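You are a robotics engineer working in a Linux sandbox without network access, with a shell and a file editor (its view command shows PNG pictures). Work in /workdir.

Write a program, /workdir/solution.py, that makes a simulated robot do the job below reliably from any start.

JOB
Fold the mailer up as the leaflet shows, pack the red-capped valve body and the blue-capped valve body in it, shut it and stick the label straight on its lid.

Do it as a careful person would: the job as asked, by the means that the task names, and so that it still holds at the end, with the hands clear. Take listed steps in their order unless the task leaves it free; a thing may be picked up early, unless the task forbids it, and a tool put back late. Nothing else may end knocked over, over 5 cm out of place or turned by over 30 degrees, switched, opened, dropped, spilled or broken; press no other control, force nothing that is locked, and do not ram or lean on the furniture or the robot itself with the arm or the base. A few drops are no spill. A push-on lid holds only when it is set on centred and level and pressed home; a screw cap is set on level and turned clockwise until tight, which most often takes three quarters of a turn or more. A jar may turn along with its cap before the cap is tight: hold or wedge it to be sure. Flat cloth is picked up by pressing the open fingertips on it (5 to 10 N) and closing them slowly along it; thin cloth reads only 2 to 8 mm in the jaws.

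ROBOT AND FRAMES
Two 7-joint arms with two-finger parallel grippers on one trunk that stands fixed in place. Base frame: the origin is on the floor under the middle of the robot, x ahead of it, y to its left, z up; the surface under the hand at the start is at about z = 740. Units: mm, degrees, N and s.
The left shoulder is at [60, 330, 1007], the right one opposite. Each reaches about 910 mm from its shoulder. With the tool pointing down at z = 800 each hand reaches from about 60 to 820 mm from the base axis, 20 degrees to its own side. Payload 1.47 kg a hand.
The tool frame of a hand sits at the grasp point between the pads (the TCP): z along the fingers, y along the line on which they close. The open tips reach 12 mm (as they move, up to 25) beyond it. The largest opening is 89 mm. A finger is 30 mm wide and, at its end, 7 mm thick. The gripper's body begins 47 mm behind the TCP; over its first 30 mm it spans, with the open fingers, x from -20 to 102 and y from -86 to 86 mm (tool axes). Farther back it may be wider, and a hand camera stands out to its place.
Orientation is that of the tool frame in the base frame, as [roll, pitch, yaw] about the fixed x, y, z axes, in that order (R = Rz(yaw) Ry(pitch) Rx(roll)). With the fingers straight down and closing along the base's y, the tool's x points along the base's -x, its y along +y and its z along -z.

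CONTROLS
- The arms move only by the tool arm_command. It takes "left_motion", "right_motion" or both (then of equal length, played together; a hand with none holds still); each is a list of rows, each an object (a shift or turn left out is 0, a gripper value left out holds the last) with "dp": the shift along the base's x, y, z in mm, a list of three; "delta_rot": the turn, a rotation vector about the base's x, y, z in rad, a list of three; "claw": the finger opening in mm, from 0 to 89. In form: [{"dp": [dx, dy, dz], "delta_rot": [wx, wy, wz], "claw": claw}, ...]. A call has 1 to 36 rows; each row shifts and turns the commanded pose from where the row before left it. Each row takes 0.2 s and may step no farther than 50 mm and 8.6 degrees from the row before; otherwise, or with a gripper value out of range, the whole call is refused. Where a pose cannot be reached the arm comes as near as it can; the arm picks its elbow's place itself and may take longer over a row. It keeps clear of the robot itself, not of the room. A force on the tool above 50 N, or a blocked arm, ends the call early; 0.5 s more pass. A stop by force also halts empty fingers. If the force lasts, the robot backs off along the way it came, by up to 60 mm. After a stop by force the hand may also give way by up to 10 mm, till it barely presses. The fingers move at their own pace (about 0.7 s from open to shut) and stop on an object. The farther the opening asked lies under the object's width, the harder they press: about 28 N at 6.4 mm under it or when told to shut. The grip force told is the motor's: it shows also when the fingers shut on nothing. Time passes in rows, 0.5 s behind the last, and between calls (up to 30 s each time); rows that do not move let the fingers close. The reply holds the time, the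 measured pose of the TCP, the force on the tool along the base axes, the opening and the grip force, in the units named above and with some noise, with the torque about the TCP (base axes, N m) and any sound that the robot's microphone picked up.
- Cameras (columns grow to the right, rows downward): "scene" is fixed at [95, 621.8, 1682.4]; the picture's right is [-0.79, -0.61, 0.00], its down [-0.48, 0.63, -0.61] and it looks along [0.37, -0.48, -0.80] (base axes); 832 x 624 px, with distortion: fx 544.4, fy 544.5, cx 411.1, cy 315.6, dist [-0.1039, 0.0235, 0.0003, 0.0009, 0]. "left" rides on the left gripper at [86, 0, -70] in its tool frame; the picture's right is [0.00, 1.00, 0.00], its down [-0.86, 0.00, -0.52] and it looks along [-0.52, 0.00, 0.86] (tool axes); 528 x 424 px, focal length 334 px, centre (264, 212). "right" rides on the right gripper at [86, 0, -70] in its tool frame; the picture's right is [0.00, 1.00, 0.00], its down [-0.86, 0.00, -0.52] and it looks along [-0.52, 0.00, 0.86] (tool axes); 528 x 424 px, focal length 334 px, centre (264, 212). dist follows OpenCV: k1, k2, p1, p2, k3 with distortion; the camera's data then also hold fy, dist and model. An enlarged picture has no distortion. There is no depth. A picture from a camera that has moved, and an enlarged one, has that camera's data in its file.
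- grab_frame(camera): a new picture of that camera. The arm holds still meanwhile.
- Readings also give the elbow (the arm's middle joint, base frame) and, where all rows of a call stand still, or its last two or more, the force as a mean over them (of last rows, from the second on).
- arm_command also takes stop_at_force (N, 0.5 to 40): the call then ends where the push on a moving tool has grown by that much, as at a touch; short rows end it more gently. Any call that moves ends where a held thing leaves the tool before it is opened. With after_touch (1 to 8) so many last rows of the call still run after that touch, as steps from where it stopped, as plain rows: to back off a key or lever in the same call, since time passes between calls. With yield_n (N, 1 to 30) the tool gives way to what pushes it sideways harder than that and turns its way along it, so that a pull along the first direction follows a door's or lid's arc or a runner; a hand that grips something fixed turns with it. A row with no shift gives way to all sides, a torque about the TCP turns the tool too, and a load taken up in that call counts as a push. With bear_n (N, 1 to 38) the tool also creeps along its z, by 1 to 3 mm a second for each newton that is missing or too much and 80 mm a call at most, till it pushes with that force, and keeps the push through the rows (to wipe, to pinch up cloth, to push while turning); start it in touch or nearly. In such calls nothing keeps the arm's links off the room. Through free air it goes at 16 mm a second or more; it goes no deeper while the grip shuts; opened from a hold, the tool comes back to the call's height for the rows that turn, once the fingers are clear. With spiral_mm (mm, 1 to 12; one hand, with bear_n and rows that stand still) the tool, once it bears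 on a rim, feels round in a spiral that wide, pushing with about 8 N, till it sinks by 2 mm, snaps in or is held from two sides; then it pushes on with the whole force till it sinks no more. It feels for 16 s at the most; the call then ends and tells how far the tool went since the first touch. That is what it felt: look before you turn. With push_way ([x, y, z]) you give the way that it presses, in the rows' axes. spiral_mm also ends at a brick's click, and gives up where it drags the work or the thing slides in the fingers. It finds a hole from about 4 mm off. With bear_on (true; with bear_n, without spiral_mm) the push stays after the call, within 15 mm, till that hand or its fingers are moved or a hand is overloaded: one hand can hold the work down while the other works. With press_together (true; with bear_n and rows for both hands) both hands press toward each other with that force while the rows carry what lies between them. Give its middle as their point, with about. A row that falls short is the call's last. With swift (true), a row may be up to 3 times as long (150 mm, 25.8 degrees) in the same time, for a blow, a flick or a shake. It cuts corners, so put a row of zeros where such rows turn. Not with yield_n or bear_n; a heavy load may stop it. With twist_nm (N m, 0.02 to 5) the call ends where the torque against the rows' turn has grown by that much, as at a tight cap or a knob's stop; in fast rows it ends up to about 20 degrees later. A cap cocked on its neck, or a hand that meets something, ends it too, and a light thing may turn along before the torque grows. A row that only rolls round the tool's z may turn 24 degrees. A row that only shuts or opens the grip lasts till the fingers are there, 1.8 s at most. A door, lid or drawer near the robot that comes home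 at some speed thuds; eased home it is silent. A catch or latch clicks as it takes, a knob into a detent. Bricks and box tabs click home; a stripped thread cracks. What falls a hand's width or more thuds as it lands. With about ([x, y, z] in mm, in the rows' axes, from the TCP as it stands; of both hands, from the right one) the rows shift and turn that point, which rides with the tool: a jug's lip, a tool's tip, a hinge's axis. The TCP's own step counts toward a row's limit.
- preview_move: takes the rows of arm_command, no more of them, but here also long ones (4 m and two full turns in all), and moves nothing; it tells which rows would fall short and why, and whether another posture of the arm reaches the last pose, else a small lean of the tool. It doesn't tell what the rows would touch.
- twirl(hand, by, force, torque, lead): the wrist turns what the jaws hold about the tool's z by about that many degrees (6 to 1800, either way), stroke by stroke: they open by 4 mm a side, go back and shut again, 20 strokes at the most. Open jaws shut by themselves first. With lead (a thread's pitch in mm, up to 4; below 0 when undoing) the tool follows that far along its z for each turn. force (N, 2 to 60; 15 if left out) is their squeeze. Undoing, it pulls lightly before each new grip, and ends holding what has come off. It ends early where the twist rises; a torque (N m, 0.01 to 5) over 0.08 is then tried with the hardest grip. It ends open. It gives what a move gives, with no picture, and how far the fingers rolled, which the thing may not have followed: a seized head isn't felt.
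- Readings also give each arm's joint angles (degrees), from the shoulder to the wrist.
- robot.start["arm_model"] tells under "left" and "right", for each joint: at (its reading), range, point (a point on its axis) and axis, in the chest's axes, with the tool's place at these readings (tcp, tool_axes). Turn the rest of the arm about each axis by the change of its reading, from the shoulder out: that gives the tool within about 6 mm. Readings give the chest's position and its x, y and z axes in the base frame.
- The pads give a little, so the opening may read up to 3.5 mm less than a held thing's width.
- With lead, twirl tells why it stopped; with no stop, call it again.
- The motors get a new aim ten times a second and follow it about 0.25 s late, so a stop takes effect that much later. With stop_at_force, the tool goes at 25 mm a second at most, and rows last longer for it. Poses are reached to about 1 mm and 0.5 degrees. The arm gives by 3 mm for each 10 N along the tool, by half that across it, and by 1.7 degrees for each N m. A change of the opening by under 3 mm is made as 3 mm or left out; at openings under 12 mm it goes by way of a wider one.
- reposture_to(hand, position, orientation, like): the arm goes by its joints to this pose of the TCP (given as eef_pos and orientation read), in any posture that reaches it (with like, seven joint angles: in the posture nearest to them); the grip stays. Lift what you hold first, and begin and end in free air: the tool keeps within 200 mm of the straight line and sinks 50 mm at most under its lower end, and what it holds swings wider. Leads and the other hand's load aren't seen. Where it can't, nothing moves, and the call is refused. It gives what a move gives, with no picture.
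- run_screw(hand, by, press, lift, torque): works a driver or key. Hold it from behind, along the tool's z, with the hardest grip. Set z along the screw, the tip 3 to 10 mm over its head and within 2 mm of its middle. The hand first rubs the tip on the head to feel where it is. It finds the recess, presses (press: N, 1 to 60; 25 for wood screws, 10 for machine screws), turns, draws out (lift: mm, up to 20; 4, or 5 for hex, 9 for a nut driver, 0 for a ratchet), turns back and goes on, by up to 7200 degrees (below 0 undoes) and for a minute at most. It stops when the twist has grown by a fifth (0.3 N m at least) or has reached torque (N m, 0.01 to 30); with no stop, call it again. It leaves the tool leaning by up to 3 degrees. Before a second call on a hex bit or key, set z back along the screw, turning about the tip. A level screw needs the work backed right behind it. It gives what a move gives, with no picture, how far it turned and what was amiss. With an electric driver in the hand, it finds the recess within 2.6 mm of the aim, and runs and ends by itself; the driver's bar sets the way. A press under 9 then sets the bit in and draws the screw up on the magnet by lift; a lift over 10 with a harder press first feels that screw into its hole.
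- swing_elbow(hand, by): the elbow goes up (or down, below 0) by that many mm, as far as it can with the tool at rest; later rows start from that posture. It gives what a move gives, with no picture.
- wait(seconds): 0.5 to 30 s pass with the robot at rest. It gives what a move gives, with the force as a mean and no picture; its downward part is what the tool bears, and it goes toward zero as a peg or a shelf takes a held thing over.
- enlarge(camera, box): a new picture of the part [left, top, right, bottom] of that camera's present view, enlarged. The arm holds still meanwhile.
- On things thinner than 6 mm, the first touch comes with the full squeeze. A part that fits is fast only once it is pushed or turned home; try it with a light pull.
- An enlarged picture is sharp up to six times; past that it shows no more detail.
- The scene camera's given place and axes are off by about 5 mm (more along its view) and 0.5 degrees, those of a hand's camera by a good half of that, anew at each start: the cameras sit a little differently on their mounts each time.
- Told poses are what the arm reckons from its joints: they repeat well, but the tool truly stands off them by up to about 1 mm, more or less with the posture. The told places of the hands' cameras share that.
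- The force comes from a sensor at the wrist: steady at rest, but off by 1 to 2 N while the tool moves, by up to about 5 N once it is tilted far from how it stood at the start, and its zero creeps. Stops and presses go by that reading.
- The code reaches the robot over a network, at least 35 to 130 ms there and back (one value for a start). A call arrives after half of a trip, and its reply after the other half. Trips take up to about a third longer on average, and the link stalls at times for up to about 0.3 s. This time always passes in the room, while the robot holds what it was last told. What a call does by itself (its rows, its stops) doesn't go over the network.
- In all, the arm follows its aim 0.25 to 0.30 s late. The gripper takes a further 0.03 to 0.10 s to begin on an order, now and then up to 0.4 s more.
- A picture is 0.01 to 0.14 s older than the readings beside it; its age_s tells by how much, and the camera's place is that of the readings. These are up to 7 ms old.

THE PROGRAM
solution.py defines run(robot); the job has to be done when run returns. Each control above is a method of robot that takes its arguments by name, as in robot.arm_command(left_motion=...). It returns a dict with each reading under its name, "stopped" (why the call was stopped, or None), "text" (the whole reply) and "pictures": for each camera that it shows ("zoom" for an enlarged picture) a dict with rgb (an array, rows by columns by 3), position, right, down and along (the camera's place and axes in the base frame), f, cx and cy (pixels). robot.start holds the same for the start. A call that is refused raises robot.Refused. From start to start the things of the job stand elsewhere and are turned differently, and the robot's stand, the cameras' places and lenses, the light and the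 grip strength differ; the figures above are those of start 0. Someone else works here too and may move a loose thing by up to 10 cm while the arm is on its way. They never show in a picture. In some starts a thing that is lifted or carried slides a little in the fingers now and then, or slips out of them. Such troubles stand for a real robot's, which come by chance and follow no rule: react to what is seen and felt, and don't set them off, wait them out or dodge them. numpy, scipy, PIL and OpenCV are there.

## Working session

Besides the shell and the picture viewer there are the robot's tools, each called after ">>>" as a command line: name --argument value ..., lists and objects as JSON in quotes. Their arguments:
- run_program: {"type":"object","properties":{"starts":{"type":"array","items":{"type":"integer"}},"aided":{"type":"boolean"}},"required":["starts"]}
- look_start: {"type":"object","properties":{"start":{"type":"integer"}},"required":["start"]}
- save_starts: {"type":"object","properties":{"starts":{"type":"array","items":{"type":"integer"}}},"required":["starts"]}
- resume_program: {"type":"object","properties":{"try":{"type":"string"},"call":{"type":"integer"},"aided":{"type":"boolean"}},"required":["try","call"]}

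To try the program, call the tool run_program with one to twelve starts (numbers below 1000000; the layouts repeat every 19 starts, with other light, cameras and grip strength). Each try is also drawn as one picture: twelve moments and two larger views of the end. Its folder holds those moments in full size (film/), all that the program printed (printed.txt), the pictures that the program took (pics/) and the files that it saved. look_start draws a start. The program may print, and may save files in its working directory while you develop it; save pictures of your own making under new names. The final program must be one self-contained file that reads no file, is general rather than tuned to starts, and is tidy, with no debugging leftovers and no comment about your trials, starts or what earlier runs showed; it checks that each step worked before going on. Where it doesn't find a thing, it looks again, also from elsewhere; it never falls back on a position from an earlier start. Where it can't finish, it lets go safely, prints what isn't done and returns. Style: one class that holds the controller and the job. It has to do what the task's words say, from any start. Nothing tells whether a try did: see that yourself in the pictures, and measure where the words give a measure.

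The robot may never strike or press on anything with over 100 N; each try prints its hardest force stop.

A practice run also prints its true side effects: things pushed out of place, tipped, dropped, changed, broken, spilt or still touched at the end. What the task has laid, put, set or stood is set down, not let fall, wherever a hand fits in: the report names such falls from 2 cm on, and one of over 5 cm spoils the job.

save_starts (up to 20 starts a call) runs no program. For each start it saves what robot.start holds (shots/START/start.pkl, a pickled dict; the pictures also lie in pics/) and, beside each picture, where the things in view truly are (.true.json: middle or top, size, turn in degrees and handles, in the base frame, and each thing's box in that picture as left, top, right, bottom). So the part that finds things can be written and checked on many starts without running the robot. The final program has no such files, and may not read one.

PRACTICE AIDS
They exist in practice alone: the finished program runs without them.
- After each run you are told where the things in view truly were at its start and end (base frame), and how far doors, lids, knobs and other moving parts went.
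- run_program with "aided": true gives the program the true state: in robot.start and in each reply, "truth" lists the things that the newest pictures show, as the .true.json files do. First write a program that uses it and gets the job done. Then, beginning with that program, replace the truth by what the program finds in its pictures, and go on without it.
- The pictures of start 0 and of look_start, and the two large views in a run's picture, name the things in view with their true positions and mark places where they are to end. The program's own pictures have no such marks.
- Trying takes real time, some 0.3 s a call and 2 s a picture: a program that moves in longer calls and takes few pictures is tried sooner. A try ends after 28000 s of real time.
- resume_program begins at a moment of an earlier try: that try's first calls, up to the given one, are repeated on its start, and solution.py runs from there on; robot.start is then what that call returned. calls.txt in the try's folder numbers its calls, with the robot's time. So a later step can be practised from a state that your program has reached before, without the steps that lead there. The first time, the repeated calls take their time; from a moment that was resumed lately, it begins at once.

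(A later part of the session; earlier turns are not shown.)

```bash
cd /workdir && cat dev/arms.py
```

```text
class Packer:
    def __init__(self, robot):
        self.robot = robot
        self.now = robot.start
        self.model = MODEL(robot)
        self.aim = {h: self.relaxed(h) for h in HANDS}
        self.at = {}
        self.lay(vec(0, 0, 0))
        self.mount = {h: np.zeros(6) for h in HANDS}
        self.bench = {}
        self.heard = ''
        self.depth = dict.fromkeys(HANDS, 44.0)
        self.held = {}
        self.shape = BLANK
        self.loose = list(VALVES)

    # ---------------------------------------------------------------- arms

    def pose(self, hand):
        return (vec(*self.now[hand + '_eef_pos']),
                Rotation.from_euler('xyz', self.now[hand + '_orientation'], degrees=True).as_matrix())

    def force(self, hand):
        return vec(*self.now[hand + '_wrist_force'])

    def relaxed(self, hand):
        """The commanded pose, reckoned from the measured one and the arm's give."""
        p, r = self.pose(hand)
        f = r.T @ self.force(hand)
        if np.linalg.norm(f) < 2:
            return p, r
        give = Rotation.from_rotvec(-math.radians(1.7) * vec(*self.now[hand + '_moment']))
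        return p - r @ (f * vec(.15, .15, .3)), give.as_matrix() @ r

    def move(self, paths, step=45, swing=8, roughly=False, **options):
        """Play lists of (position, axes, opening) waypoints; None keeps a value. Tells whether a touch ended it."""
        paths = {h: p if isinstance(p, list) else [p] for h, p in paths.items()}
        for h in paths:
            p, r = self.relaxed(h)
            if np.linalg.norm(p - self.aim[h][0]) > 4 or Rotation.from_matrix(r @ self.aim[h][1].T).magnitude() > .06:
                self.aim[h] = p, r
        knots = {h: [(*self.aim[h], None)] for h in paths}
        for i in range(max(map(len, paths.values()))):
            legs = {}
            for h, path in paths.items():
                (p0, r0, _), (p, r, width) = knots[h][-1], path[min(i, len(path) - 1)]
                legs[h] = (p0, r0, np.zeros(3) if p is None else p - p0,
                           np.zeros(3) if r is None else Rotation.from_matrix(r @ r0.T).as_rotvec(), width)
            n = max(1, *(math.ceil(max(np.linalg.norm(d) / step, np.degrees(np.linalg.norm(w)) / swing) - 1e-6)
                         for _, _, d, w, _ in legs.values()))
            for h, (p0, r0, d, w, width) in legs.items():
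                knots[h] += [(p0 + d * k, Rotation.from_rotvec(w * k).as_matrix() @ r0, width)
                             for k in np.arange(1, n + 1) / n]
        rows = {h: [self.row(a, b) for a, b in zip(k, k[1:])] for h, k in knots.items()}
        count = max(map(len, rows.values()))
        for first in range(0, count, 36):
            self.now = self.robot.arm_command(**{h + '_motion': rows[h][first:first + 36] for h in rows}, **options)
            text = self.now['text']
            self.heard += text
            self.note()
            cut = re.search(r'row (\d+).*(left the tool|short by)', text)
            if cut or self.now['stopped']:
                self.aim = {h: self.relaxed(h) for h in HANDS}
                break
        else:
            self.aim.update({h: self.relaxed(h) if options else knots[h][-1][:2] for h in paths})
        if any(self.now[h + '_width'] < least for h, least in self.held.items()):
            raise Trouble('the grip is lost')
        if cut and cut[2] == 'left the tool':
            rest = {h: k[min(first + int(cut[1]), count):] for h, k in knots.items()}
            return self.move(rest, min(step + 1, 49), min(swing + .1, 8.5), roughly, **options)
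        if cut and not roughly:
            raise Trouble('an arm does not reach')
        if cut and any(path[1:] for path in paths.values()):
            return self.move({h: path[1:] or path for h, path in paths.items()}, step, swing, roughly)
        if self.now['stopped'] and 'as was asked' not in text:
            raise Trouble('a hand meets something')
        return bool(self.now['stopped'])

    def reaches(self, hand, waypoints):
        """Whether the arm can follow these waypoints from its present posture."""
        knots = [self.aim[hand], *waypoints]
        text = self.robot.preview_move(**{hand + '_motion': [self.row(a, (*b[:2], None)) for a, b in zip(knots, knots[1:])]})['text']
        self.log('preview', text.split('\n')[0][:150])
        return 'short by' not in text

    @staticmethod
    def row(a, b):
        row = {'dp': (b[0] - a[0]).tolist(), 'delta_rot': Rotation.from_matrix(b[1] @ a[1].T).as_rotvec().tolist()}
        return row if b[2] is None else dict(row, claw=float(b[2]))

    def wait(self, seconds):
        self.now = self.robot.wait(seconds=seconds)

    def kinematics(self, hand, q):
        """Tool position, tool axes, Jacobian and joint places at the joint angles q."""
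        m = self.model[hand]
        r, t, points, axes = np.eye(3), vec(*self.now['chest position']), [], []
        steps = Rotation.from_rotvec(np.array(m['axis']) * np.radians(q - m['at'])[:, None]).as_matrix()
        for point, axis, step in zip(np.array(m['point']), m['axis'], steps):
            points.append(r @ point + t)
            axes.append(r @ axis)
            t = t + r @ (point - step @ point)
            r = r @ step
        p, points, axes = r @ m['tcp'] + t, np.array(points), np.array(axes)
        return p, r @ np.array(m['tool_axes']).T, np.vstack([np.cross(axes, p - points).T / 300, axes.T]), points

    def solve(self, hand, q, p, r, rounds=40, relax=0.15):
        """Joint angles near q that reach a pose, and the error left in mm."""
        low, high = np.array(self.model[hand]['range']).T
        for i in range(rounds):
            at, axes, jac, _ = self.kinematics(hand, q)
            err = np.r_[(p - at) / 300, Rotation.from_matrix(r @ axes.T).as_rotvec()]
            inverse = jac.T @ np.linalg.inv(jac @ jac.T + 2e-3 * np.eye(6))
            pull = -relax * (i < rounds - 5) * (q * vec(0, 0, 1, 0, .3, 0, 0) + 60 * ((2 * q - low - high) / (high - low)) ** 9)
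            dq = np.degrees(inverse @ err) + pull - inverse @ jac @ pull
            q = np.clip(q + dq / max(1, np.abs(dq).max() / 25), low, high)
        return q, 300 * np.linalg.norm(err)

    def posture(self, hand, poses):
        """The posture at the first pose from which the arm follows the others most freely."""
        low, high = np.array(self.model[hand]['range']).T
        now, best = vec(*self.now[hand + '_joint angles']), (-np.inf, None)
        for seed in [now] + [vec(30, 20, 0, 110, bend, 60, roll) for bend in (-60, 60) for roll in (-130, 0, 130)]:
            q, path, miss = seed, [], 0
            for pose in poses:
                q, err = self.solve(hand, q, *pose[:2], rounds=12 if path else 30)
                path.append(q)
                miss = max(miss, err)
            room = min(25, np.minimum(path - low, high - path).min())
            elbow = min(self.kinematics(hand, q)[3][3, 2] for q in path)
            score = room - 3 * miss - max(0, TABLE + 400 - elbow) / 3 - np.abs(path[0] - now).max() / 60 - 15 * (path[0][5] < 0)
            best = max(best, (score, path), key=lambda b: b[0])
        return best

    def gap(self, angles):
        """The least distance between the two arms' links at these joint angles."""
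        links = []
        for hand, q in angles.items():
            p, r, _, joints = self.kinematics(hand, q)
            knots = [joints[0], joints[3], joints[5], p - 247 * r[:, 2], p - 150 * r[:, 2]]
            links.append(np.vstack([np.linspace(a, b, 8) for a, b in zip(knots, knots[1:])]))
        return np.linalg.norm(links[0][:, None] - links[1], axis=2).min()

    def ease(self, plans):
        """How freely both arms can follow their lists of poses side by side."""
        (a, first), (b, second) = (self.posture(h, plans[h]) for h in HANDS)
        gap = min(self.gap({'left': p, 'right': q}) for p in first[1:] for q in second[1:])
        self.log('ease', round(a), round(b), round(gap))
        return min(a, b, (gap - 140) / 2)

    @staticmethod
    def in_reach(hand, p, r):
        """A position, drawn in toward the shoulder if the arm would be stretched there."""
        stretch = p - 247 * r[:, 2] - vec(60, -330 * SIDE[hand], 1007)
        return p - unit(stretch * (1, 1, 0)) * 1.2 * max(0, np.linalg.norm(stretch) - 660)

    def travel(self, hand, poses, height=320):
        """Go through free air to the first pose, in a posture that suits the ones after it."""
        p, r, width = poses[0]
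        over = self.in_reach(hand, vec(*p[:2], max(p[2], TABLE + height)), r)
        score, (q, *_) = self.posture(hand, [(over, r)] + poses)
        if score < 5: self.log('travel', hand, round(score), q)
        if self.aim[hand][0][2] < TABLE + height - 5:
            self.move({hand: [self.lifted(hand, 190), self.lifted(hand, height)]}, roughly=True)
        higher = self.lifted(hand, height + 70)
        for stage in (None, (*higher[:2], None), (over + 70 * Z, r, q),
                      (vec(430, -260 * SIDE[hand], higher[0][2]), frame(-Z, X), vec(25, 0, 0, 120, 0, 60, 25))):
            if stage:
                self.swing(hand, *stage)
            if self.swing(hand, over, r, q):
                return self.move({hand: poses[0]}, roughly=True)
        raise Trouble('the %s arm finds no way' % hand)

    def swing(self, hand, p, r, q):
        """Go by the joints to a pose; tells whether the robot found a way."""
        try:
            self.now = self.robot.reposture_to(
                hand=hand, position=p.tolist(), like=self.now[hand + '_joint angles'] if q is None else q.tolist(),
                orientation=Rotation.from_matrix(r).as_euler('xyz', degrees=True).tolist())
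        except self.robot.Refused as refusal:
            self.log('REFUSED', hand, refusal)
            return False
        self.note()
        self.aim[hand] = self.relaxed(hand) if self.now['stopped'] else (p, r)
        return not self.now['stopped']

    # ---------------------------------------------------------------- the mailer's frame

    def lay(self, pose):
        """Take a pose (x, y, yaw) as the mailer's."""
        self.at['mailer'] = vec(*pose[:2], wrap(pose[2], -90))
        self.origin, self.axes = vec(*pose[:2], TABLE), turn(Z, pose[2])

    def place(self, u, v, z):
        return self.origin + self.axes @ vec(u, v, z)

    def local(self, p):
        return self.axes.T @ (p - self.origin)

    def carried(self, waypoint, pose):
        """A waypoint on the mailer, when that has come to another pose."""
        r = turn(Z, pose[2]) @ self.axes.T
        return vec(*pose[:2], TABLE) + r @ (waypoint[0] - self.origin), r @ waypoint[1], None

    def tool(self, point, along, camera, width=0.0, pad=0):
        """The waypoint that puts the fingertips' middle, or one pad's end, at a point of the mailer's frame."""
        r = self.axes @ frame(along, camera)
        return self.place(*point) - r @ vec(0, pad * width / 2, reach(width) - 1.5 * abs(pad)), r, width

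    @staticmethod
    def shifted(waypoint, by):
        return waypoint[0] + by, *waypoint[1:]

    def lifted(self, hand, height, width=None):
        p, r = self.aim[hand]
        p = vec(*p[:2], max(p[2], TABLE + height))
        return self.in_reach(hand, p, r) if height > 200 else p, r, width

    def withdraw(self, *hands):
        """Raise these hands and take them out to their own sides."""
        paths = {}
        for h in hands:
            p, r, _ = up = self.lifted(h, 320)
            aside = vec(np.clip(p[0], 400, 450), -SIDE[h] * max(300, -SIDE[h] * p[1]), p[2])
            paths[h] = [self.lifted(h, 190), up, (aside, r, None)]
        self.move(paths, roughly=True)
```

```bash
cd /workdir && cat dev/vision.py
```

```text
# -------------------------------------------------------------------- shapes: lists of flat faces, z above the bench

def flat(corners, z=2.5):
    return np.array([(u, v, z) for u, v in corners], float)


def oblong(u0, u1, v0, v1, z=2.5):
    return flat([(u0, v0), (u1, v0), (u1, v1), (u0, v1)], z)


def upright(a, b, top):
    return vec((*a, 0), (*b, 0), (*b, top), (*a, top))


def disc(radius, z):
    return flat([(radius * cos(a), radius * sin(a)) for a in range(0, 360, 20)], z)


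def mirrored(*faces):
    return [face * vec(s, 1, 1) for face in faces for s in (-1, 1)]


def hinged(faces, v, angle):
    """Faces turned about the crease that runs across the mailer at v."""
    return [(face - v * Y) @ turn(X, angle).T + v * Y for face in faces]


FLAP = flat([(108, -47.5), (183.5, -47.5), (190, -43.5), (262, -40.5), (262, 40.5), (190, 43.5), (183.5, 47.5), (108, 47.5)])
EAR = flat([(104, 49.7), (146.2, 49.7), (146.2, 103.7), (121, 118.7), (104, 118.7)])
WING = flat([(96, 122.5), (112, 126), (129, 134), (146, 146), (162, 161), (162, 173), (153, 182), (96, 202)])
COVER = flat([(-96.5, 121), (96.5, 121), (96.5, 209.5), (91.5, 209.5), (91.5, 258), (85, 272), (71, 277),
              (-71, 277), (-85, 272), (-91.5, 258), (-91.5, 209.5), (-96.5, 209.5)])
BACK_PANELS = [oblong(-104.7, 104.7, 46, 121.4), COVER, *mirrored(WING, EAR)]
FRONT_PANELS = [oblong(-104.7, 104.7, -120.7, -46), *mirrored(EAR * vec(1, -1, 1))]
FLAPS = [oblong(-108, 108, -46.6, 46.6), *mirrored(FLAP)]
REAR = FLAPS + BACK_PANELS
BLANK = REAR + FRONT_PANELS
FRONT = upright((-105, -48), (105, -48), 74)
ROLLED = [upright((109.6, -47.5), (109.6, 47.5), 76), oblong(99.5, 109.6, -44, 44, 77)]
BACK = hinged(BACK_PANELS, 46.6, 60)[0]
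STANDING = FLAPS + [upright((-146, -48), (146, -48), 74), BACK]
HALF = [FLAPS[0], (FLAP - 108 * X) @ turn(Y, 18) + 108 * X, FRONT, BACK, *mirrored(*ROLLED)[::2]]
TRAY = [FLAPS[0], FRONT, BACK, *mirrored(*ROLLED)]
BOX = [FLAPS[0], FRONT, *mirrored(*ROLLED), oblong(-104.7, 104.7, -44, 48, 77), upright((-105, 48), (105, 48), 77)]
VALVE = [disc(15, 54), disc(15, 44), oblong(-12, 12, -39, -27, 15), *mirrored(oblong(27, 39, -12, 12, 15))]
LABEL = [oblong(-50, 50, -35, 35, 75)]
FEEDER = [oblong(-60, 60, -35, 107, 75)]
LEAFLET = [vec((-210, 0, 0), (210, 0, 0), (210, 96, 265), (-210, 96, 265))]

VALVES = {'red valve': 43, 'blue valve': -43}

# Each thing's tint, shape, search step, and the lowest and highest pose at which it is sought.
THINGS = {'mailer': ('card', BLANK, 20, (200, -350, -180), (800, 350, 180)),
          'red valve': ('red', VALVE, 6, (180, -100, -180), (850, 650, 180)),
          'blue valve': ('blue', VALVE, 6, (180, -100, -180), (850, 650, 180)),
          'label': ('paper', LABEL, 8, (200, -650, -180), (850, -50, 0)),
          'leaflet': ('paper', LEAFLET, 16, (500, 200, -125), (1000, 600, -55))}

# For each stage: the room that card and hands take, the points that the bench has to bear,
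# and the ranges of x, y and yaw in which the arms can do it.
WING_ROOM = [flat([(0, -100), (205, -65), (310, 100), (310, 270), (0, 170)]), flat([(0, 110), (-205, -30), (-205, -65), (0, -100)])]
FRONT_ROOM = BLANK + [oblong(-110, 110, -260, 25)]
FLOOR = flat([(-108, -40), (108, -40)])
STAGES = {
    'back wall': (BLANK + [flat([(-90, -120), (-215, 225), (-170, 245), (50, 300), (165, 300), (165, 235)])], FLOOR + 55 * Y,
                  [((390, 430), (-80, 100), (-95, -87)), ((345, 385), (0, 200), (-110, -100)),
                   ((340, 420), (-160, -110), (-90, -80)), ((430, 450), (-60, 0), (-89, -85))]),
    'sides': (mirrored(flat([(0, -110), (300, -105), (300, 80), (190, 125), (0, 150)])), FLOOR,
              [((430, 560), (-150, 180), (-96, -84))]),
    'tuck': ([flat([(205, -65), (205, -30), (90, 160), (-250, 185), (-315, -35), (0, -115)])], FLOOR,
             [((400, 490), (-50, 160), (-92, -86)), ((440, 570), (60, 160), (-82, -74))]),
    'left wing': ([face * vec(-1, 1, 1) for face in WING_ROOM] + [flat([(0, 0), (-490, -20), (-490, 290), (-170, 250)])], FLOOR,
                  [((380, 490), (-100, 100), (-79, -72)), ((360, 400), (-160, 40), (-88, -80)), ((470, 560), (-40, 160), (-68, -60))]),
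    'right wing': (WING_ROOM, FLOOR,
                   [((380, 490), (-100, 100), (-108, -101)), ((360, 400), (-40, 160), (-100, -92)), ((470, 560), (-160, 40), (-120, -112))]),
    'label': ([flat([(-110, -50), (170, -170), (260, -130), (230, -40), (110, 50), (-110, 50)])], FLOOR,
              [((460, 540), (-60, 120), (-88, -80))])}


# -------------------------------------------------------------------- pictures

def posed(points, poses):
    """Points of a shape in the base frame, for one pose (x, y, yaw) or an array of them."""
    x, y, yaw = np.moveaxis(np.asarray(poses, float)[..., None], -2, 0)
    c, s = np.cos(np.radians(yaw)), np.sin(np.radians(yaw))
    u, v, z = points.T
    return np.stack([x + c * u - s * v, y + s * u + c * v, TABLE + z + 0 * x], -1)


def project(view, points, change=0):
    """Pixels of base-frame points, allowing for the camera's offset on its mount (mm, degrees)."""
    error = view['error'] + change
    d = ((points - view['position']) @ view['axes'] - error[:3]) @ Rotation.from_rotvec(np.radians(error[3:])).as_matrix()
    return view['f'] * d[..., :2] / np.maximum(d[..., 2:], 1) + view['centre']


def sample(image, pixels):
    """The image's values at an array of pixels, and nan outside it."""
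    values = map_coordinates(image, [pixels[..., 1].ravel(), pixels[..., 0].ravel()], order=1, cval=np.nan)
    return values.reshape(pixels.shape[:-1])


def outline(shape, spacing):
    """Points along the faces' edges, with the way along each edge and the way out of its face."""
    points, along, out = [], [], []
    for face in shape:
        ends = np.roll(face, -1, 0)
        normal = unit(np.cross(face, ends).sum(0))
        for a, b in zip(face, ends):
            n = max(1, round(np.linalg.norm(b - a) / spacing))
            points += [a + (b - a) * (k + .5) / n for k in range(n)]
            along += [unit(b - a)] * n
            out += [np.cross(unit(b - a), normal)] * n
    return np.array(points), np.array(along), np.array(out)


def tints(rgb, bench):
    """How much each pixel looks like card, paper or a coloured cap, from 0 to 1."""
    light = np.log(cv2.GaussianBlur(rgb.astype('f4'), (0, 0), .7) + 8) - bench
    r, g, b = np.moveaxis(light, 2, 0)
    pale = cv2.morphologyEx(light.min(2), cv2.MORPH_CLOSE, np.ones((5, 5)))
    return {name: np.clip(.5 + level / ramp, 0, 1) for name, level, ramp in (
        ('card', np.minimum(r - b - .28, .6 - r + g), .2), ('red', r - g - .5, .2), ('blue', b - r - .45, .2),
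        ('paper', pale - np.median(pale) - .33, .2))}


def search(views, tint, shape, step, low, high):
    """The pose (x, y, yaw) between low and high at which the shape's outline best parts the tint from the rest."""
    def seen(points):
        return sum(np.nan_to_num(sample(v[tint], project(v, points)), nan=.5) - .5 for v in views)

    span = max(np.abs(face[:, :2]).max() for face in shape)
    steps = vec(step, step, math.degrees(step / span) * 1.5)
    poses = lattice(zip(low, high), steps)
    poses = poses[seen(posed(np.array([face.mean(0) for face in shape]), poses)).mean(1) > 0]
    if not len(poses):
        return None
    points, _, out = outline(shape, span / 4)
    around = lattice([(-1, 1)] * 3, [.5] * 3)
    for k in 1, .5, .25:
        scores = [(seen(posed(points - k * step * out, part)) - seen(posed(points + k * step * out, part))).sum(1)
                  for part in np.array_split(poses, len(poses) // 2000 + 1)]
        best = poses[np.concatenate(scores).argmax()]
        poses = best + around * steps * k
    return best


def edges(view, tint, shape, pose, within, error):
    """The silhouette's points in the picture, their normals there, and the tint's edge beside each (nan if none)."""
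    points, along, out = outline(shape, 5)
    at, ahead, beyond = (project(view, posed(p, pose), error) for p in (points, points + along, points + out))
    normals = (ahead - at) @ vec((0, 1), (-1, 0))
    normals *= (np.sign(((beyond - at) * normals).sum(1)) / np.linalg.norm(normals, axis=1))[:, None]
    covered = np.zeros(view[tint].shape, 'f4')
    for face in shape:
        cv2.fillPoly(covered, [np.rint(16 * project(view, posed(face, pose), error)).astype('i4')], 1, shift=4)
    free = np.max([sample(covered, at + k * normals) for k in (2, within + 1)], 0) < .5
    points, at, normals = points[free], at[free], normals[free]
    offsets = np.arange(-within, within + .1, .5)
    across = sample(view[tint], at[:, None] + offsets[:, None] * normals[:, None])
    crisp = (across[:, 0] > .7) & (across[:, -1] < .3)
    return points, normals, at + normals * np.where(crisp, across.mean(1) * (2 * within + .5) - within - .25, np.nan)[:, None]


def fit(views, tint, shape, pose, doubt=(50, 50, 20), calibrate=False):
    """Settle a shape on the tint's edges. Gives its pose, the share of its silhouette that matches, the camera's error."""
    state = start = np.r_[pose, np.zeros(7)]
    doubts = np.r_[doubt, .5, np.maximum(1e-3, calibrate * vec(3, 3, 5, .3, .3, 0))]

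    def misses(s):
        return s[3] + np.concatenate([((project(v, posed(p, s[:3]), s[4:]) - edge) * n).sum(1)
                                      for v, (p, n, edge) in zip(views, found)])

    for within in 9, 9, 6, 4, 3, 3:
        found = [edges(v, tint, shape, state[:3], within, state[4:]) for v in views]
        for _ in range(2):
            miss = misses(state)
            slopes = np.nan_to_num([(misses(state + d) - miss) * 100 for d in np.eye(10) / 100])
            weights = np.nan_to_num(.2 / (1 + (3 * miss / within) ** 2))
            state = state - np.linalg.solve(slopes * weights @ slopes.T + np.diag(doubts ** -2.),
                                            slopes * weights @ np.nan_to_num(miss) + (state - start) / doubts ** 2)
    return state[:3], (np.abs(misses(state)) < 2).sum() / max(len(miss), 12), state[4:]


def slant(view, pose, faces, v, angles):
    """The angle about the crease at v at which the faces' outline best parts the card from the rest."""
    def contrast(angle):
        points, _, out = outline(hinged(faces, v, angle), 8)
        inner, outer = (sample(view['card'], project(view, posed(points + k * out, pose))) for k in (-4, 4))
        return np.nansum(inner - outer)

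    return abs(max(angles, key=contrast))


def clearance(shape, poses, points):
    """How far each base-frame point lies outside the shape's plan, for each of its poses."""
    plan = np.zeros((300, 300), 'u1')
    for face in shape:
        cv2.fillPoly(plan, [np.rint(face[:, :2] / 5 + 150).astype('i4')], 1)
    room = 5 * (cv2.distanceTransform(1 - plan, cv2.DIST_L2, 5) - cv2.distanceTransform(plan, cv2.DIST_L2, 5))
    poses = np.reshape(poses, (-1, 1, 3))
    local = ((points[:, :2] - poses[..., :2]) @ (1, 1j)) * np.exp(-1j * np.radians(poses[..., 2]))
    return np.nan_to_num(sample(room, np.stack([local.real, local.imag], -1) / 5 + 150), nan=300)


def lattice(ranges, steps):
    """Evenly spaced poses or places within the ranges."""
    lines = [np.linspace(a, b, math.ceil((b - a) / step) + 1) for (a, b), step in zip(ranges, steps)]
    return np.stack(np.meshgrid(*lines), -1).reshape(-1, len(lines))


def wrap(angle, middle=0, period=360):
    return (angle - middle + period / 2) % period - period / 2 + middle
```

```bash
cd /workdir && cat dev/see.py
```

```text
    # ---------------------------------------------------------------- looking

    def view(self, hand):
        picture = self.robot.grab_frame(camera=hand)['pictures'][hand]
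        if hand not in self.bench:
            light = np.log(picture['rgb'].reshape(-1, 3)[::7] + np.float32(8))
            light = light[light.mean(1) > np.percentile(light.mean(1), 25)]
            warmth = light[:, 0] - light[:, 2]
            self.bench[hand] = np.median(light[warmth <= np.median(warmth)], 0)
        view = dict(tints(picture['rgb'], self.bench[hand]), rgb=picture['rgb'], error=self.mount[hand],
                    position=vec(*picture['position']), f=picture['f'], centre=vec(picture['cx'], picture['cy']),
                    axes=np.column_stack([picture[k] for k in ('right', 'down', 'along')]))
        self.keep(hand, view)
        return view

    def look(self, hand, target, distance, azimuth, lean):
        """A view of a point, with the camera on the hand's side given by azimuth (positive is outward)."""
        out = turn(Z, -SIDE[hand] * azimuth) @ X
        r = frame(out * sin(lean) - Z * cos(lean), out)
        self.travel(hand, [(target - r @ (EYE + distance * SIGHT), r, OPEN)])
        return self.view(hand)

    def spot(self, name, views, near=None):
        """Note where the views show a thing, anywhere or near a pose; tells whether they do."""
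        tint, shape, step, low, high = THINGS[name]
        if near is not None:
            low, high = np.r_[near[:2] - 130, low[2]], np.r_[near[:2] + 130, high[2]]
        pose = search(views, tint, shape, step, low, high)
        if pose is None:
            return False
        pose, share, _ = fit(views, tint, shape, pose)
        self.log('spot', name, pose, round(share, 2), self.true(name))
        if share > .4:
            self.at[name] = pose
        return share > .4

    def find(self, hand, name, views=()):
        """Locate a thing in these views, or else from one place after another."""
        last = [self.at[name][:2]] if name in self.at else []
        spots = last + [(x, -SIDE[hand] * y) for x, y in ((520, 150), (380, 400), (640, 400), (380, 0), (640, 0))]
        if views and self.spot(name, views):
            return
        for (x, y), azimuth in zip(spots, (-80, 0) * 3):
            if self.spot(name, [self.look(hand, vec(x, y, TABLE), 480, azimuth, 35)]):
                return
        raise Trouble('the %s is not to be seen' % name)

    def survey(self):
        """Find everything on the bench and calibrate both cameras on the flat mailer."""
        views = {h: [self.look(h, vec(480, -330 * SIDE[h], TABLE), 540, 90, 25)] for h in HANDS}
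        self.find('right', 'mailer', views['left'] + views['right'])
        for hand in HANDS:
            self.calibrate(hand)
            views[hand].append(self.look(hand, vec(620, -330 * SIDE[hand], TABLE), 560, -20, 45))
        self.find('right', 'label', views['right'])
        for name in VALVES:
            self.find('left', name, views['left'])
        self.spot('leaflet', views['left'])
        self.edge = self.bench_edge(views['left'][0], views['right'][0])

    def calibrate(self, hand):
        for attempt in range(3):
            self.lay(self.at['mailer'])
            views = [self.look(hand, self.place(0, 50, 0), 400, *stance) for stance in ((90, 10), (-90, 35))]
            pose, share, error = fit(views, 'card', BLANK, self.at['mailer'], calibrate=True)
            self.log('calibrate', hand, pose, round(share, 2), error, self.true('mailer'))
            if share > .65:
                self.mount[hand] += error
                return self.lay(pose)
            self.find(hand, 'mailer', views[1:])
        raise Trouble('the flat mailer is not seen clearly')

    def bench_edge(self, *views):
        """The x of the bench's front edge, where the colour changes all along a line."""
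        xs, ys = np.arange(205, 540, 2), np.arange(100, 560, 6)
        steps = []
        for view, hand in zip(views, HANDS):
            pixels = project(view, np.stack(np.broadcast_arrays(xs[:, None], -SIDE[hand] * ys, TABLE), -1))
            light = np.stack([sample(np.log(c + 8.), pixels) for c in np.moveaxis(view['rgb'], 2, 0)], -1)
            steps.append(np.nanmedian(light[5:] - light[:-5], 1) @ vec((.3, 2), (.3, 0), (.3, -2)))
        steps = np.linalg.norm(steps, axis=2).mean(0)
        self.log('edge', xs[steps.argmax()] + 5, steps.max().round(3), np.median(steps).round(3))
        return xs[steps.argmax()] + 5 if steps.max() > .06 else xs[0]

    def matches(self, *views):
        """Correct the mailer's pose by these views; tells whether they show it about there."""
        pose, share, _ = fit(views, 'card', self.shape, self.at['mailer'])
        self.log('match', pose, round(share, 2), 'was', self.at['mailer'], self.true('mailer'))
        if share > .3:
            self.lay(pose)
        return share > .3

    def locate(self, hand):
        """Look down on the mailer, note its pose and give the view."""
        for stance in (420, -90, 35), (450, -20, 31), (540, -90, 35):
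            view = self.look(hand, self.place(70 * SIDE[hand], 10, 0), *stance)
            if self.matches(view):
                return view
            pose = search([view], 'card', self.shape, 10, self.at['mailer'] - (130, 130, 40), self.at['mailer'] + (130, 130, 40))
            if pose is not None and fit([view], 'card', self.shape, pose)[1] > .3:
                self.lay(pose)
                self.matches(view)
                return view
        raise Trouble('the mailer does not look as it should')

    def lean(self, view):
        """How steeply the back wall and the lid stand."""
        angle = slant(view, self.at['mailer'], BACK_PANELS[:4], 46.6, range(0, 101, 2))
        self.log('lean', angle, self.T.get('mailer back wall', {}).get('now'), self.T.get('mailer lid', {}).get('now'))
        return angle

    # ---------------------------------------------------------------- making room

    def obstacles(self, valves=()):
        """Points round the label's feeder, the leaflet and these valves."""
        things = [('label', FEEDER), ('leaflet', LEAFLET)] + [(name, VALVE) for name in valves]
        return np.vstack([posed(outline(shape, 15)[0], self.at[name]) for name, shape in things if name in self.at])

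    def route(self, stage, shape, start, valves=()):
        """Poses that take the mailer past the obstacles to a place with room for a stage, as near as may be."""
        taken, borne, regions = STAGES[stage]
        obstacles = self.obstacles(valves)
        poses = np.vstack([lattice(region, (12, 12, 3)) for region in regions])
        if any(all(a - 4 <= p <= b + 4 for p, (a, b) in zip(start, region)) for region in regions):
            poses = np.vstack([poses, start])
        room = np.minimum(clearance(taken, poses, obstacles).min(1), (posed(borne, poses)[..., 0].min(1) - self.edge) * 2 + 25)
        far = np.abs(poses - start) @ (1, 1, 4)
        goal = poses[np.argmax(np.minimum(room, 40) + np.minimum(room, 20) - far / 25 - 15 * (far > 0))]
        self.log('place', stage, goal, 'room', room[(poses == goal).all(1)][0].round())
        detours = lattice([(-120, 120), (-120, 120), (-.5, .5)], (30, 30, .25)) * (1, 1, goal[2] - start[2]) * (goal != start).any()
        vias = (start + goal) / 2 + detours
        ways = np.concatenate([np.linspace(start, vias, 9, axis=1)[:, 1:], np.linspace(vias, goal, 9, axis=1)[:, 1:]], 1)
        room = clearance(shape, ways, obstacles).min(1).reshape(len(vias), -1)
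        strain = np.maximum(0, 20 - room).sum(1) + np.maximum(0, self.edge + 5 - ways[..., 0]).sum(1)
        best = np.argmin(strain + np.abs(detours) @ (.1, .1, .2))
        if detours[best].any() or room[best].min() < 20: self.log('route', detours[best], 'room', room[best].min().round())
        return ways[best]

    def make_room(self):
        """Move the valves out of the way of the folding that is still to come."""
        way = self.route('back wall', REAR, self.at['mailer'])
        onward = self.route('sides', STANDING, way[-1])
        taken = [(FRONT_ROOM if self.shape is BLANK else REAR, self.at['mailer']), (REAR, way), (FLAPS, onward),
                 (STAGES['back wall'][0], way[-1]), (STAGES['sides'][0], onward[-1])]

        def room(points):
            return np.min([clearance(shape, poses, points).min(0) for shape, poses in taken], 0)

        spots = lattice([(max(self.edge + 70, 300), 720), (100, 540)], (10, 10))
        for attempt in range(6):
            rooms = {name: room(self.at[name][None])[0] for name in VALVES}
            name, other = sorted(rooms, key=rooms.get)
            if rooms[name] > 60:
                return
            self.park(name, spots, room(spots), self.at[other])
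        raise Trouble('there is no room to fold the mailer')

    # ---------------------------------------------------------------- the valves

    def take_valve(self, name, azimuth):
        """Grip a valve by its top cap, with the camera at the azimuth that suits the valve's yaw."""
        def grip(height):
            x, y, yaw = self.at[name]
            return vec(x, y, TABLE + height + reach(30)), frame(-Z, turn(Z, azimuth(yaw)) @ X), 56

        for attempt in range(4):
            self.travel('left', [grip(170), grip(33)])
            for height in 170, 85, 85, 85, 85:
                self.move({'left': grip(height)}, step=30)
                aimed = self.at[name]
                if not self.spot(name, [self.view('left')], aimed):
                    self.find('left', name)
                    break
                if height < 100 and np.linalg.norm((self.at[name] - aimed)[:2]) < 3:
                    self.move({'left': [grip(33)] * 2}, step=18)
                    self.move({'left': (None, None, 0)})
                    self.feel('left', name)
                    if 25 < self.now['left_width'] < 35:
                        self.held['left'] = 15
                        return
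                    self.move({'left': [grip(33)] * 3 + [grip(170)]})
                    break
        raise Trouble('the %s is not to be gripped' % name)

    def set_down(self, name, way, put):
        """Carry the held valve along a way, lower it until it stands and see where it is."""
        try:
            self.move({'left': way + [self.shifted(put, 9 * Z)]}, step=25)
            self.move({'left': self.shifted(put, -4 * Z)}, step=2, stop_at_force=2)
            self.feel('left', 'put')
        except Trouble as trouble:
            print('Carrying the %s: %s.' % (name, trouble))
        self.held.clear()
        self.at[name] = vec(*self.aim['left'][0][:2], self.at[name][2])
        self.move({'left': [(None, None, 44)] * 2 + [self.lifted('left', 190)]}, step=30)
        self.find('left', name, [self.view('left')])

    def park(self, name, spots, room, other):
        """Set a valve down at the nearest of these spots that has room."""
        start = self.at[name][:2]
        passing = np.linalg.norm(np.linspace(start, spots, 12)[2:] - other[:2], axis=2).min(0)
        apart = np.linalg.norm(spots[:, None] - self.obstacles()[:, :2], axis=2).min(1)
        room = np.min([room - 80, passing - 90, apart - 90], 0)
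        spot = spots[np.argmax(np.minimum(room, 0) * 10 - np.linalg.norm(spots - start, axis=1))]
        self.log('park', name, spot)
        self.take_valve(name, lambda yaw: -100)
        p, r = self.aim['left']
        put = vec(*spot, p[2]), r, None
        self.set_down(name, [(p + 12 * Z, r, None), self.shifted(put, 12 * Z)], put)

    def pack(self, name):
        """Stand a valve in its half of the tray."""
        def twist(yaw):
            return wrap(self.at['mailer'][2] - yaw, -20, 180)

        def slot(yaw):
            return self.place(VALVES[name], 4, 0) + 11.5 * turn(Z, yaw)[:, 1]

        self.withdraw('right')
        self.release()
        self.locate('left')
        self.take_valve(name, lambda yaw: -105 - (twist(yaw) + 20) * 2 / 9)
        (p, r), yaw = self.aim['left'], self.at[name][2]
        put = vec(*slot(yaw + twist(yaw))[:2], p[2] + 3), turn(Z, twist(yaw)) @ r, None
        u, v, z = self.local(p + 92 * Z)
        round_lid = [(self.place(min(u, -290), v, z), r, None), (self.place(-290, -10, z), put[1], None)] * int(v > 45)
        self.set_down(name, [(p + 92 * Z, r, None), *round_lid, self.shifted(put, 89 * Z)], put)
        yaw = self.at[name][2]
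        self.log('packed', self.local(vec(*self.at[name][:2], 0)), wrap(twist(yaw), 0, 180))
        if np.linalg.norm(self.at[name][:2] - slot(yaw)[:2]) > 10 or abs(wrap(twist(yaw), 0, 180)) > 15:
            raise Trouble('the %s is not in its place' % name)
        self.loose.remove(name)
```

```bash
cd /workdir && cat dev/fold.py
```

```text
    # ---------------------------------------------------------------- folding the tray

    def press(self, hand, force):
        """Hold the card down under the fingertips."""
        p, r = self.aim[hand]
        home = unit(vec(60, -330 * SIDE[hand], p[2]) - p)
        way = unit(.3 * home + .6 * r[:, 2] - .4 * Z)
        self.move({hand: [STILL] * 7}, bear_n=force, push_way=way.tolist(), bear_on=True)

    def wall_grip(self, hand, angle=90, width=0, pitch=0):
        """The waypoint of a hand on the front wall, with the floor pitched up about the back crease."""
        s, span = SIDE[hand], 93.2 + min(pitch / 20, 3)
        tilt = turn(X, 90 - angle - pitch)
        hinge = vec(60 * s, 46.6 - span * cos(pitch), 1.4 + span * sin(pitch))
        return self.tool(hinge + tilt @ (self.depth[hand] * Z), tilt @ vec(-s * sin(30), 0, -cos(30)), -s * X, width)

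    def pitched(self, pitch):
        return self.wall_grip('left', np.interp(pitch, (0, 20, 90, 130), (88, 78, 25, 0)), 0, pitch)

    def take_wall(self, hand, grip, later):
        """Pinch the front wall, which at first stands only part way up."""
        angle, width = (80, 72) if self.shape is REAR else (90, 44)
        over = grip(hand, angle, width)
        self.travel(hand, [self.shifted(over, -70 * over[1][:, 2] + 30 * Z), over, *later])
        self.move({hand: [over] + [grip(hand, angle, 20)] * 3}, step=25)
        self.move({hand: [grip(hand, angle)] * 3})
        self.feel(hand, 'pinch')
        if not 1.5 < self.now[hand + '_width'] < 6:
            raise Trouble('the front wall is not in the fingers')
        self.held[hand] = 1.5
        self.depth[hand] += (self.pose(hand)[0] - self.aim[hand][0])[2] / sin(angle)
        self.move({hand: grip(hand)}, swing=4)

    def let_go(self, hand):
        self.held.pop(hand, None)
        p, r = self.aim[hand]
        self.move({hand: [(p - 4 * r[:, 2], None, 30)] * 3 + [(p - 70 * r[:, 2] + 30 * Z, None, None)]}, step=30)
        self.withdraw(hand)

    def release(self):
        for hand in list(self.held):
            self.let_go(hand)

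    def slide(self, hand, way):
        """Take the mailer along by its front wall."""
        if (way != self.at['mailer']).any():
            self.move({hand: [self.carried(self.aim[hand], pose) for pose in way[[7, -1]]]}, step=14, swing=4)
            self.lay(way[-1])

    def steady(self, hand, stage, grip, later=list):
        """Have the other hand hold the mailer at a place for this stage, and give this hand's view of it."""
        holder = OTHER[hand]
        if hand not in self.held:
            self.withdraw(hand)
        if holder not in self.held:
            self.locate(holder)
        way = self.route(stage, self.shape, self.at['mailer'], self.loose)
        if holder not in self.held:
            self.depth[holder] = 44
            self.take_wall(holder, grip, [self.carried(grip(holder), pose) for pose in way[3::4]] +
                           [self.carried(waypoint, way[-1]) for waypoint in later()])
        if hand in self.held:
            self.let_go(hand)
        self.slide(holder, way)
        view = self.locate(hand)
        self.log('grip off', self.local(self.aim[holder][0]) - self.local(grip(holder)[0]))
        if np.linalg.norm(self.aim[holder][0] - grip(holder)[0]) > 20:
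            raise Trouble('the mailer has moved in the fingers')
        return view

    def lifting_pad(self, style, angle, radius, lean, width=44, off=1.5):
        """The waypoint that puts one pad's end behind the front wall, when that stands at an angle."""
        _, u, camera, _ = style
        point = u, -46.6 - radius * cos(angle) - off * sin(angle), 1.4 + radius * sin(angle) - off * cos(angle)
        return self.tool(point, (0, sin(lean), -cos(lean)), camera * X, width, camera)

    def lifting_plans(self, style):
        """The main waypoints of the hand that lifts the front wall and of the one that holds the floor."""
        hand, u, _, lean = style
        start = self.lifting_pad(style, 0, 85, 4.5, off=-6)
        hold = self.tool((u, -2, 14), (0, -sin(lean), -cos(lean)), Y, OPEN)
        return {hand: [self.shifted(start, self.axes @ vec(100 * SIDE[hand], -40, 160)), start,
                       self.lifting_pad(style, 35, 62, 46), self.lifting_pad(style, 100, 62, 46)],
                OTHER[hand]: [self.shifted(hold, self.axes @ vec(-70 * SIDE[hand], 20, 130)), hold]}

    def front_wall(self):
        """Lift the front wall by its edge while the other hand holds the floor."""
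        self.shape = BLANK
        self.make_room()
        self.withdraw(*HANDS)
        style = max(((h, 32 * SIDE[h] * u, -SIDE[h] * camera, lean) for lean in (17, 25) for h in HANDS
                     for u, camera in ((1, 1), (-1, 1), (1, -1))),
                    key=lambda s: min(self.ease(self.lifting_plans(s)), 0) - s[3] / 4)
        hand, holder, before = style[0], OTHER[style[0]], self.at['mailer']
        self.log('style', style, self.ease(self.lifting_plans(style)))
        plans = self.lifting_plans(style)
        for h in plans:
            self.travel(h, plans[h])
        self.move({hand: self.shifted(plans[hand][1], 50 * Z), holder: self.shifted(plans[holder][1], 60 * Z)})
        self.wait(1)
        if not self.matches(*map(self.view, HANDS)) or np.abs(self.at['mailer'] - before).max() > 8:
            self.withdraw(*HANDS)
            self.find(holder, 'mailer')
            self.lay(self.at['mailer'])
            raise Trouble('the mailer has moved')
        self.move({holder: self.lifting_plans(style)[holder][1]})
        self.press(holder, 33)
        self.feel(holder)
        level = self.start_crease(style)

        def pad(*place, **options):
            return self.lifting_pad(style, *place, **options)

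        self.wait(2)
        self.move({hand: [pad(27, 88, 28), pad(12, 92, 42)]}, step=10)
        self.move({hand: [self.shifted(pad(0, r, 46, off=-5.5), level * Z) for r in (92, 62)]}, step=12)
        self.feel(hand, 'scoop')
        sweep = [pad(a, 62, 46, np.interp(a, (28, 58), (44, 14))) for a in np.linspace(16, 104, 12)]
        self.move({hand: sweep}, step=14)
        self.wait(4)
        self.move({hand: sweep[-2:6:-1] + [self.shifted(sweep[7], -60 * sweep[7][1][:, 2])]}, step=20)
        self.withdraw(*HANDS)
        self.shape = REAR
        angle = slant(self.locate('left'), self.at['mailer'], FRONT_PANELS, -46.6, range(-100, 1, 2))
        self.log('front', angle); self.truth()
        if angle < 40:
            raise Trouble('the front wall does not stay up')

    def start_crease(self, style):
        """Press a pad on the front wall's edge and raise it by friction. Gives the bench's level as felt, plus 6."""
        def edge(angle, radius=74, off=1.5):
            return self.lifting_pad(style, angle, radius, 4.5 + .6 * angle, off=off)

        hand, start, near = style[0], edge(0, 85, -6), edge(0, 77)
        for attempt in range(4):
            self.move({hand: [self.shifted(start, 25 * Z), start]}, step=20)
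            touched = self.move({hand: self.shifted(start, -9 * Z)}, step=2, stop_at_force=2)
            level = self.pose(hand)[0][2] if touched else start[0][2] - 5.6
            self.log('level', touched, round(level - start[0][2], 1))
            self.move({hand: [(vec(*w[0][:2], level), w[1], None) for w in (start, near)]}, step=3)
            self.move({hand: [STILL] * 7}, bear_n=12, push_way=(self.axes @ vec(0, cos(10), -sin(10))).tolist())
            self.feel(hand, 'edge')
            for a, b in (0, 10), (10, 21), (21, 32):
                way = self.axes @ vec(0, cos((a + b) / 2), -sin((a + b) / 2))
                if (self.pose(hand)[0] - edge(a)[0]) @ way > 8:
                    break
                lag = self.aim[hand][0] - self.pose(hand)[0]
                base = (lag @ way) * way + self.pose(hand)[0] - edge(a)[0]
                self.move({hand: [self.shifted(edge(c), base) for c in np.linspace(a, b, 5)[1:]]},
                          bear_n=14, push_way=way.tolist())
                self.feel(hand, b); self.log((self.pose(hand)[0] - edge(b)[0]) @ way)
                if b == 32 and self.force(hand) @ way < -6:
                    return level - start[0][2] + 6
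            self.move({hand: self.shifted(start, 40 * Z)}, step=20)
        raise Trouble('the front wall does not lift')

    def back_wall(self):
        """Pin the far end and turn the floor over about the back crease, so that the back wall stays up."""
        self.steady('right', 'back wall', self.wall_grip, lambda: map(self.pitched, range(0, 131, 26)))
        pin = self.tool((55, 250, 18), (-cos(58) * cos(8), -cos(58) * sin(8), -sin(58)), (-.14, .99, 0))
        arc = [self.pitched(p) for p in range(0, 131, 10)]
        if not self.reaches('left', arc):
            raise Trouble('the left arm needs another posture')
        self.travel('right', [self.shifted(pin, 70 * Z), pin])
        self.move({'right': pin})
        self.press('right', 28)
        self.feel('right', 'pin')
        self.move({'left': arc}, step=16)
        self.wait(4)
        self.feel('left'); self.feel('right'); self.truth()
        self.move({'left': arc[-2:7:-1]}, step=22)
        self.move({'right': [self.shifted(pin, self.axes @ by) for by in (vec(20, 0, 15), vec(130, 0, 130))]}, step=25, roughly=True)
        self.withdraw('right')
        self.move({'left': arc[7::-1] + [self.wall_grip('left')]}, step=22)
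        self.feel('left')
        self.shape = STANDING
        if self.lean(self.locate('right')) < 45:
            raise Trouble('the back wall does not stay up')

    def hold_tray(self, hand):
        holder = OTHER[hand]
        self.steady(hand, 'sides', self.wall_grip, lambda: [self.rolled(self.wall_grip(holder), SIDE[hand], 42)])

    def rolled(self, waypoint, s, angle):
        """The waypoint carried along when the side s of the tray is raised by an angle."""
        pivot, r = self.place(-109 * s, 0, 0), turn(self.axes[:, 1], -s * angle)
        return pivot + r @ (waypoint[0] - pivot), r @ waypoint[1], waypoint[2]

    def sloped(self, s, u, v, z, width=0):
        return self.tool((u * s, v, z), (-s, 0, -1), Z, width)

    def ears(self, hand):
        s = SIDE[hand]

        def at(u, v, width, z=17):
            return self.sloped(s, u, v, z, width)

        def fold(sign, start):
            push = [at(115.3 + 31 * cos(a), sign * (28 - 31 * sin(a)), 40) for a in (0, 25, 45, 62)]
            return [at(180, start, 40, 45), at(170, start, 40), at(146, start, 40), *push, at(172, sign * 2, 40, 22)]

        self.hold_tray(hand)
        front, back = fold(-1, -40), fold(1, 52)
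        both = [at(170, 1, 84, 22), at(138, 1, 84, 19), at(134, 1, 44, 19), at(105, 1, 42, 20), at(80, 1, 36, 22)]
        self.travel(hand, [self.shifted(front[0], 110 * Z), front[2], back[2], both[-1]])
        for part in front[:-1], front[-1:] + back[:-1], back[-1:] + both[:3], both[3:]:
            self.move({hand: part}, step=14)
            self.feel(hand); self.truth('ears', hand)
        self.wait(4)
        self.move({hand: [at(84, 1, 20, 22), at(150, 1, 20, 40), at(190, 1, 20, 130)]}, step=25)
        self.truth('ears done', hand)

    def side(self, hand):
        s, holder = SIDE[hand], OTHER[hand]

        def curl(angle, radius, roll=0):
            corner = vec(-109, 0) + 217.2 * vec(cos(roll), sin(roll)) + radius * vec(cos(angle), sin(angle))
            return self.sloped(s, corner[0] + 10.6, -12, corner[1] - 9.2)

        self.hold_tray(hand)
        grip = *self.aim[holder], None
        under = [curl(22, 190, 42), curl(24, 120, 42)]
        roll = [curl(*c) for c in ((50, 116), (65, 114), (80, 112), (95, 110), (108, 104), (118, 94), (125, 82))]
        self.travel(hand, [self.shifted(under[0], self.axes @ vec(60 * s, 0, 0)), under[1], roll[2], roll[-1]])
        self.move({holder: [self.rolled(grip, s, a) for a in range(7, 43, 7)]}, step=20, swing=4)
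        self.move({hand: under}, step=25)
        self.feel(holder)
        self.move({hand: [curl(a, 118, r) for a, r in ((42, 42), (44, 35), (46, 28), (48, 21), (50, 14), (50, 7), (50, 0))],
                   holder: [self.rolled(grip, s, r) for r in range(42, -1, -7)]}, step=16, swing=4)
        self.move({hand: roll[1:]}, step=16)
        self.feel(hand); self.feel(holder)
        self.wait(2)
        self.move({hand: roll[-2:1:-1] + [self.sloped(s, 190, -12, 130), self.sloped(s, 215, -12, 200)]}, step=25)
        self.truth('sprung', OTHER[hand])
        self.tuck_side(hand)
        self.shape = HALF if hand == 'left' else TRAY

    def straddle(self, s, u, z, lean, width):
        """The waypoint that puts the outer pad's end at u, z, with the inner pad over the tray."""
        along = turn(X, 16) @ vec(-s * sin(lean), 0, -cos(lean))
        return self.tool((u * s, 4, z), along, turn(X, 16) @ Y, width, s)

    def tuck_side(self, hand):
        s = SIDE[hand]
        over = [self.straddle(s, *p, 80) for p in ((250, 175, 12), (250, 112, 12), (210, 105, 14), (162, 84, 18), (143, 64, 24))]
        down = [self.straddle(s, *p) for p in ((127, 63, 23, 72), (112, 62, 22, 64), (111, 52, 13, 60), (111, 42, 5, 55))]
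        shut = [self.straddle(s, *p) for p in ((111, 32, 3, 42), (110.5, 30, 2, 28), (110, 31, 0, 16), (109.6, 33, 0, 6))]
        self.travel(hand, [over[0], over[2], over[-1], shut[-1]])
        for part in over[1:], down:
            self.move({hand: part}, step=12, swing=4)
            self.feel(hand); self.truth('over', hand)
        self.heard = ''
        self.move({hand: [w for w in shut for _ in range(3)]}, step=8)
        for attempt in range(4):
            self.feel(hand, 'click' in self.heard); self.truth('squeeze', hand)
            apart = self.straddle(s, 121, 32, 0, 34)
            self.move({hand: [apart] * 3 + [self.straddle(s, 121, 100, 0, 34)]}, step=25)
            self.truth('rolled', hand)
            if 'click' not in self.heard:
                self.move({hand: [self.straddle(s, 102, z, 0, 0) for z in (100, 100, 100, 88)]})
                self.move({hand: [STILL] * 8}, bear_n=15, push_way=[0, 0, -1])
                self.feel(hand, 'click' in self.heard)
            self.move({hand: self.lifted(hand, 130)})
            self.truth('seated', hand)
            if 'click' in self.heard:
                return
            self.move({hand: [self.straddle(s, 127, z, 0, 50) for z in (100, 100, 25, 25)] + [self.straddle(s, 109.6, 25, 0, 8)] * 4}, step=20)
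        raise Trouble('the tab does not go into its slot')
```

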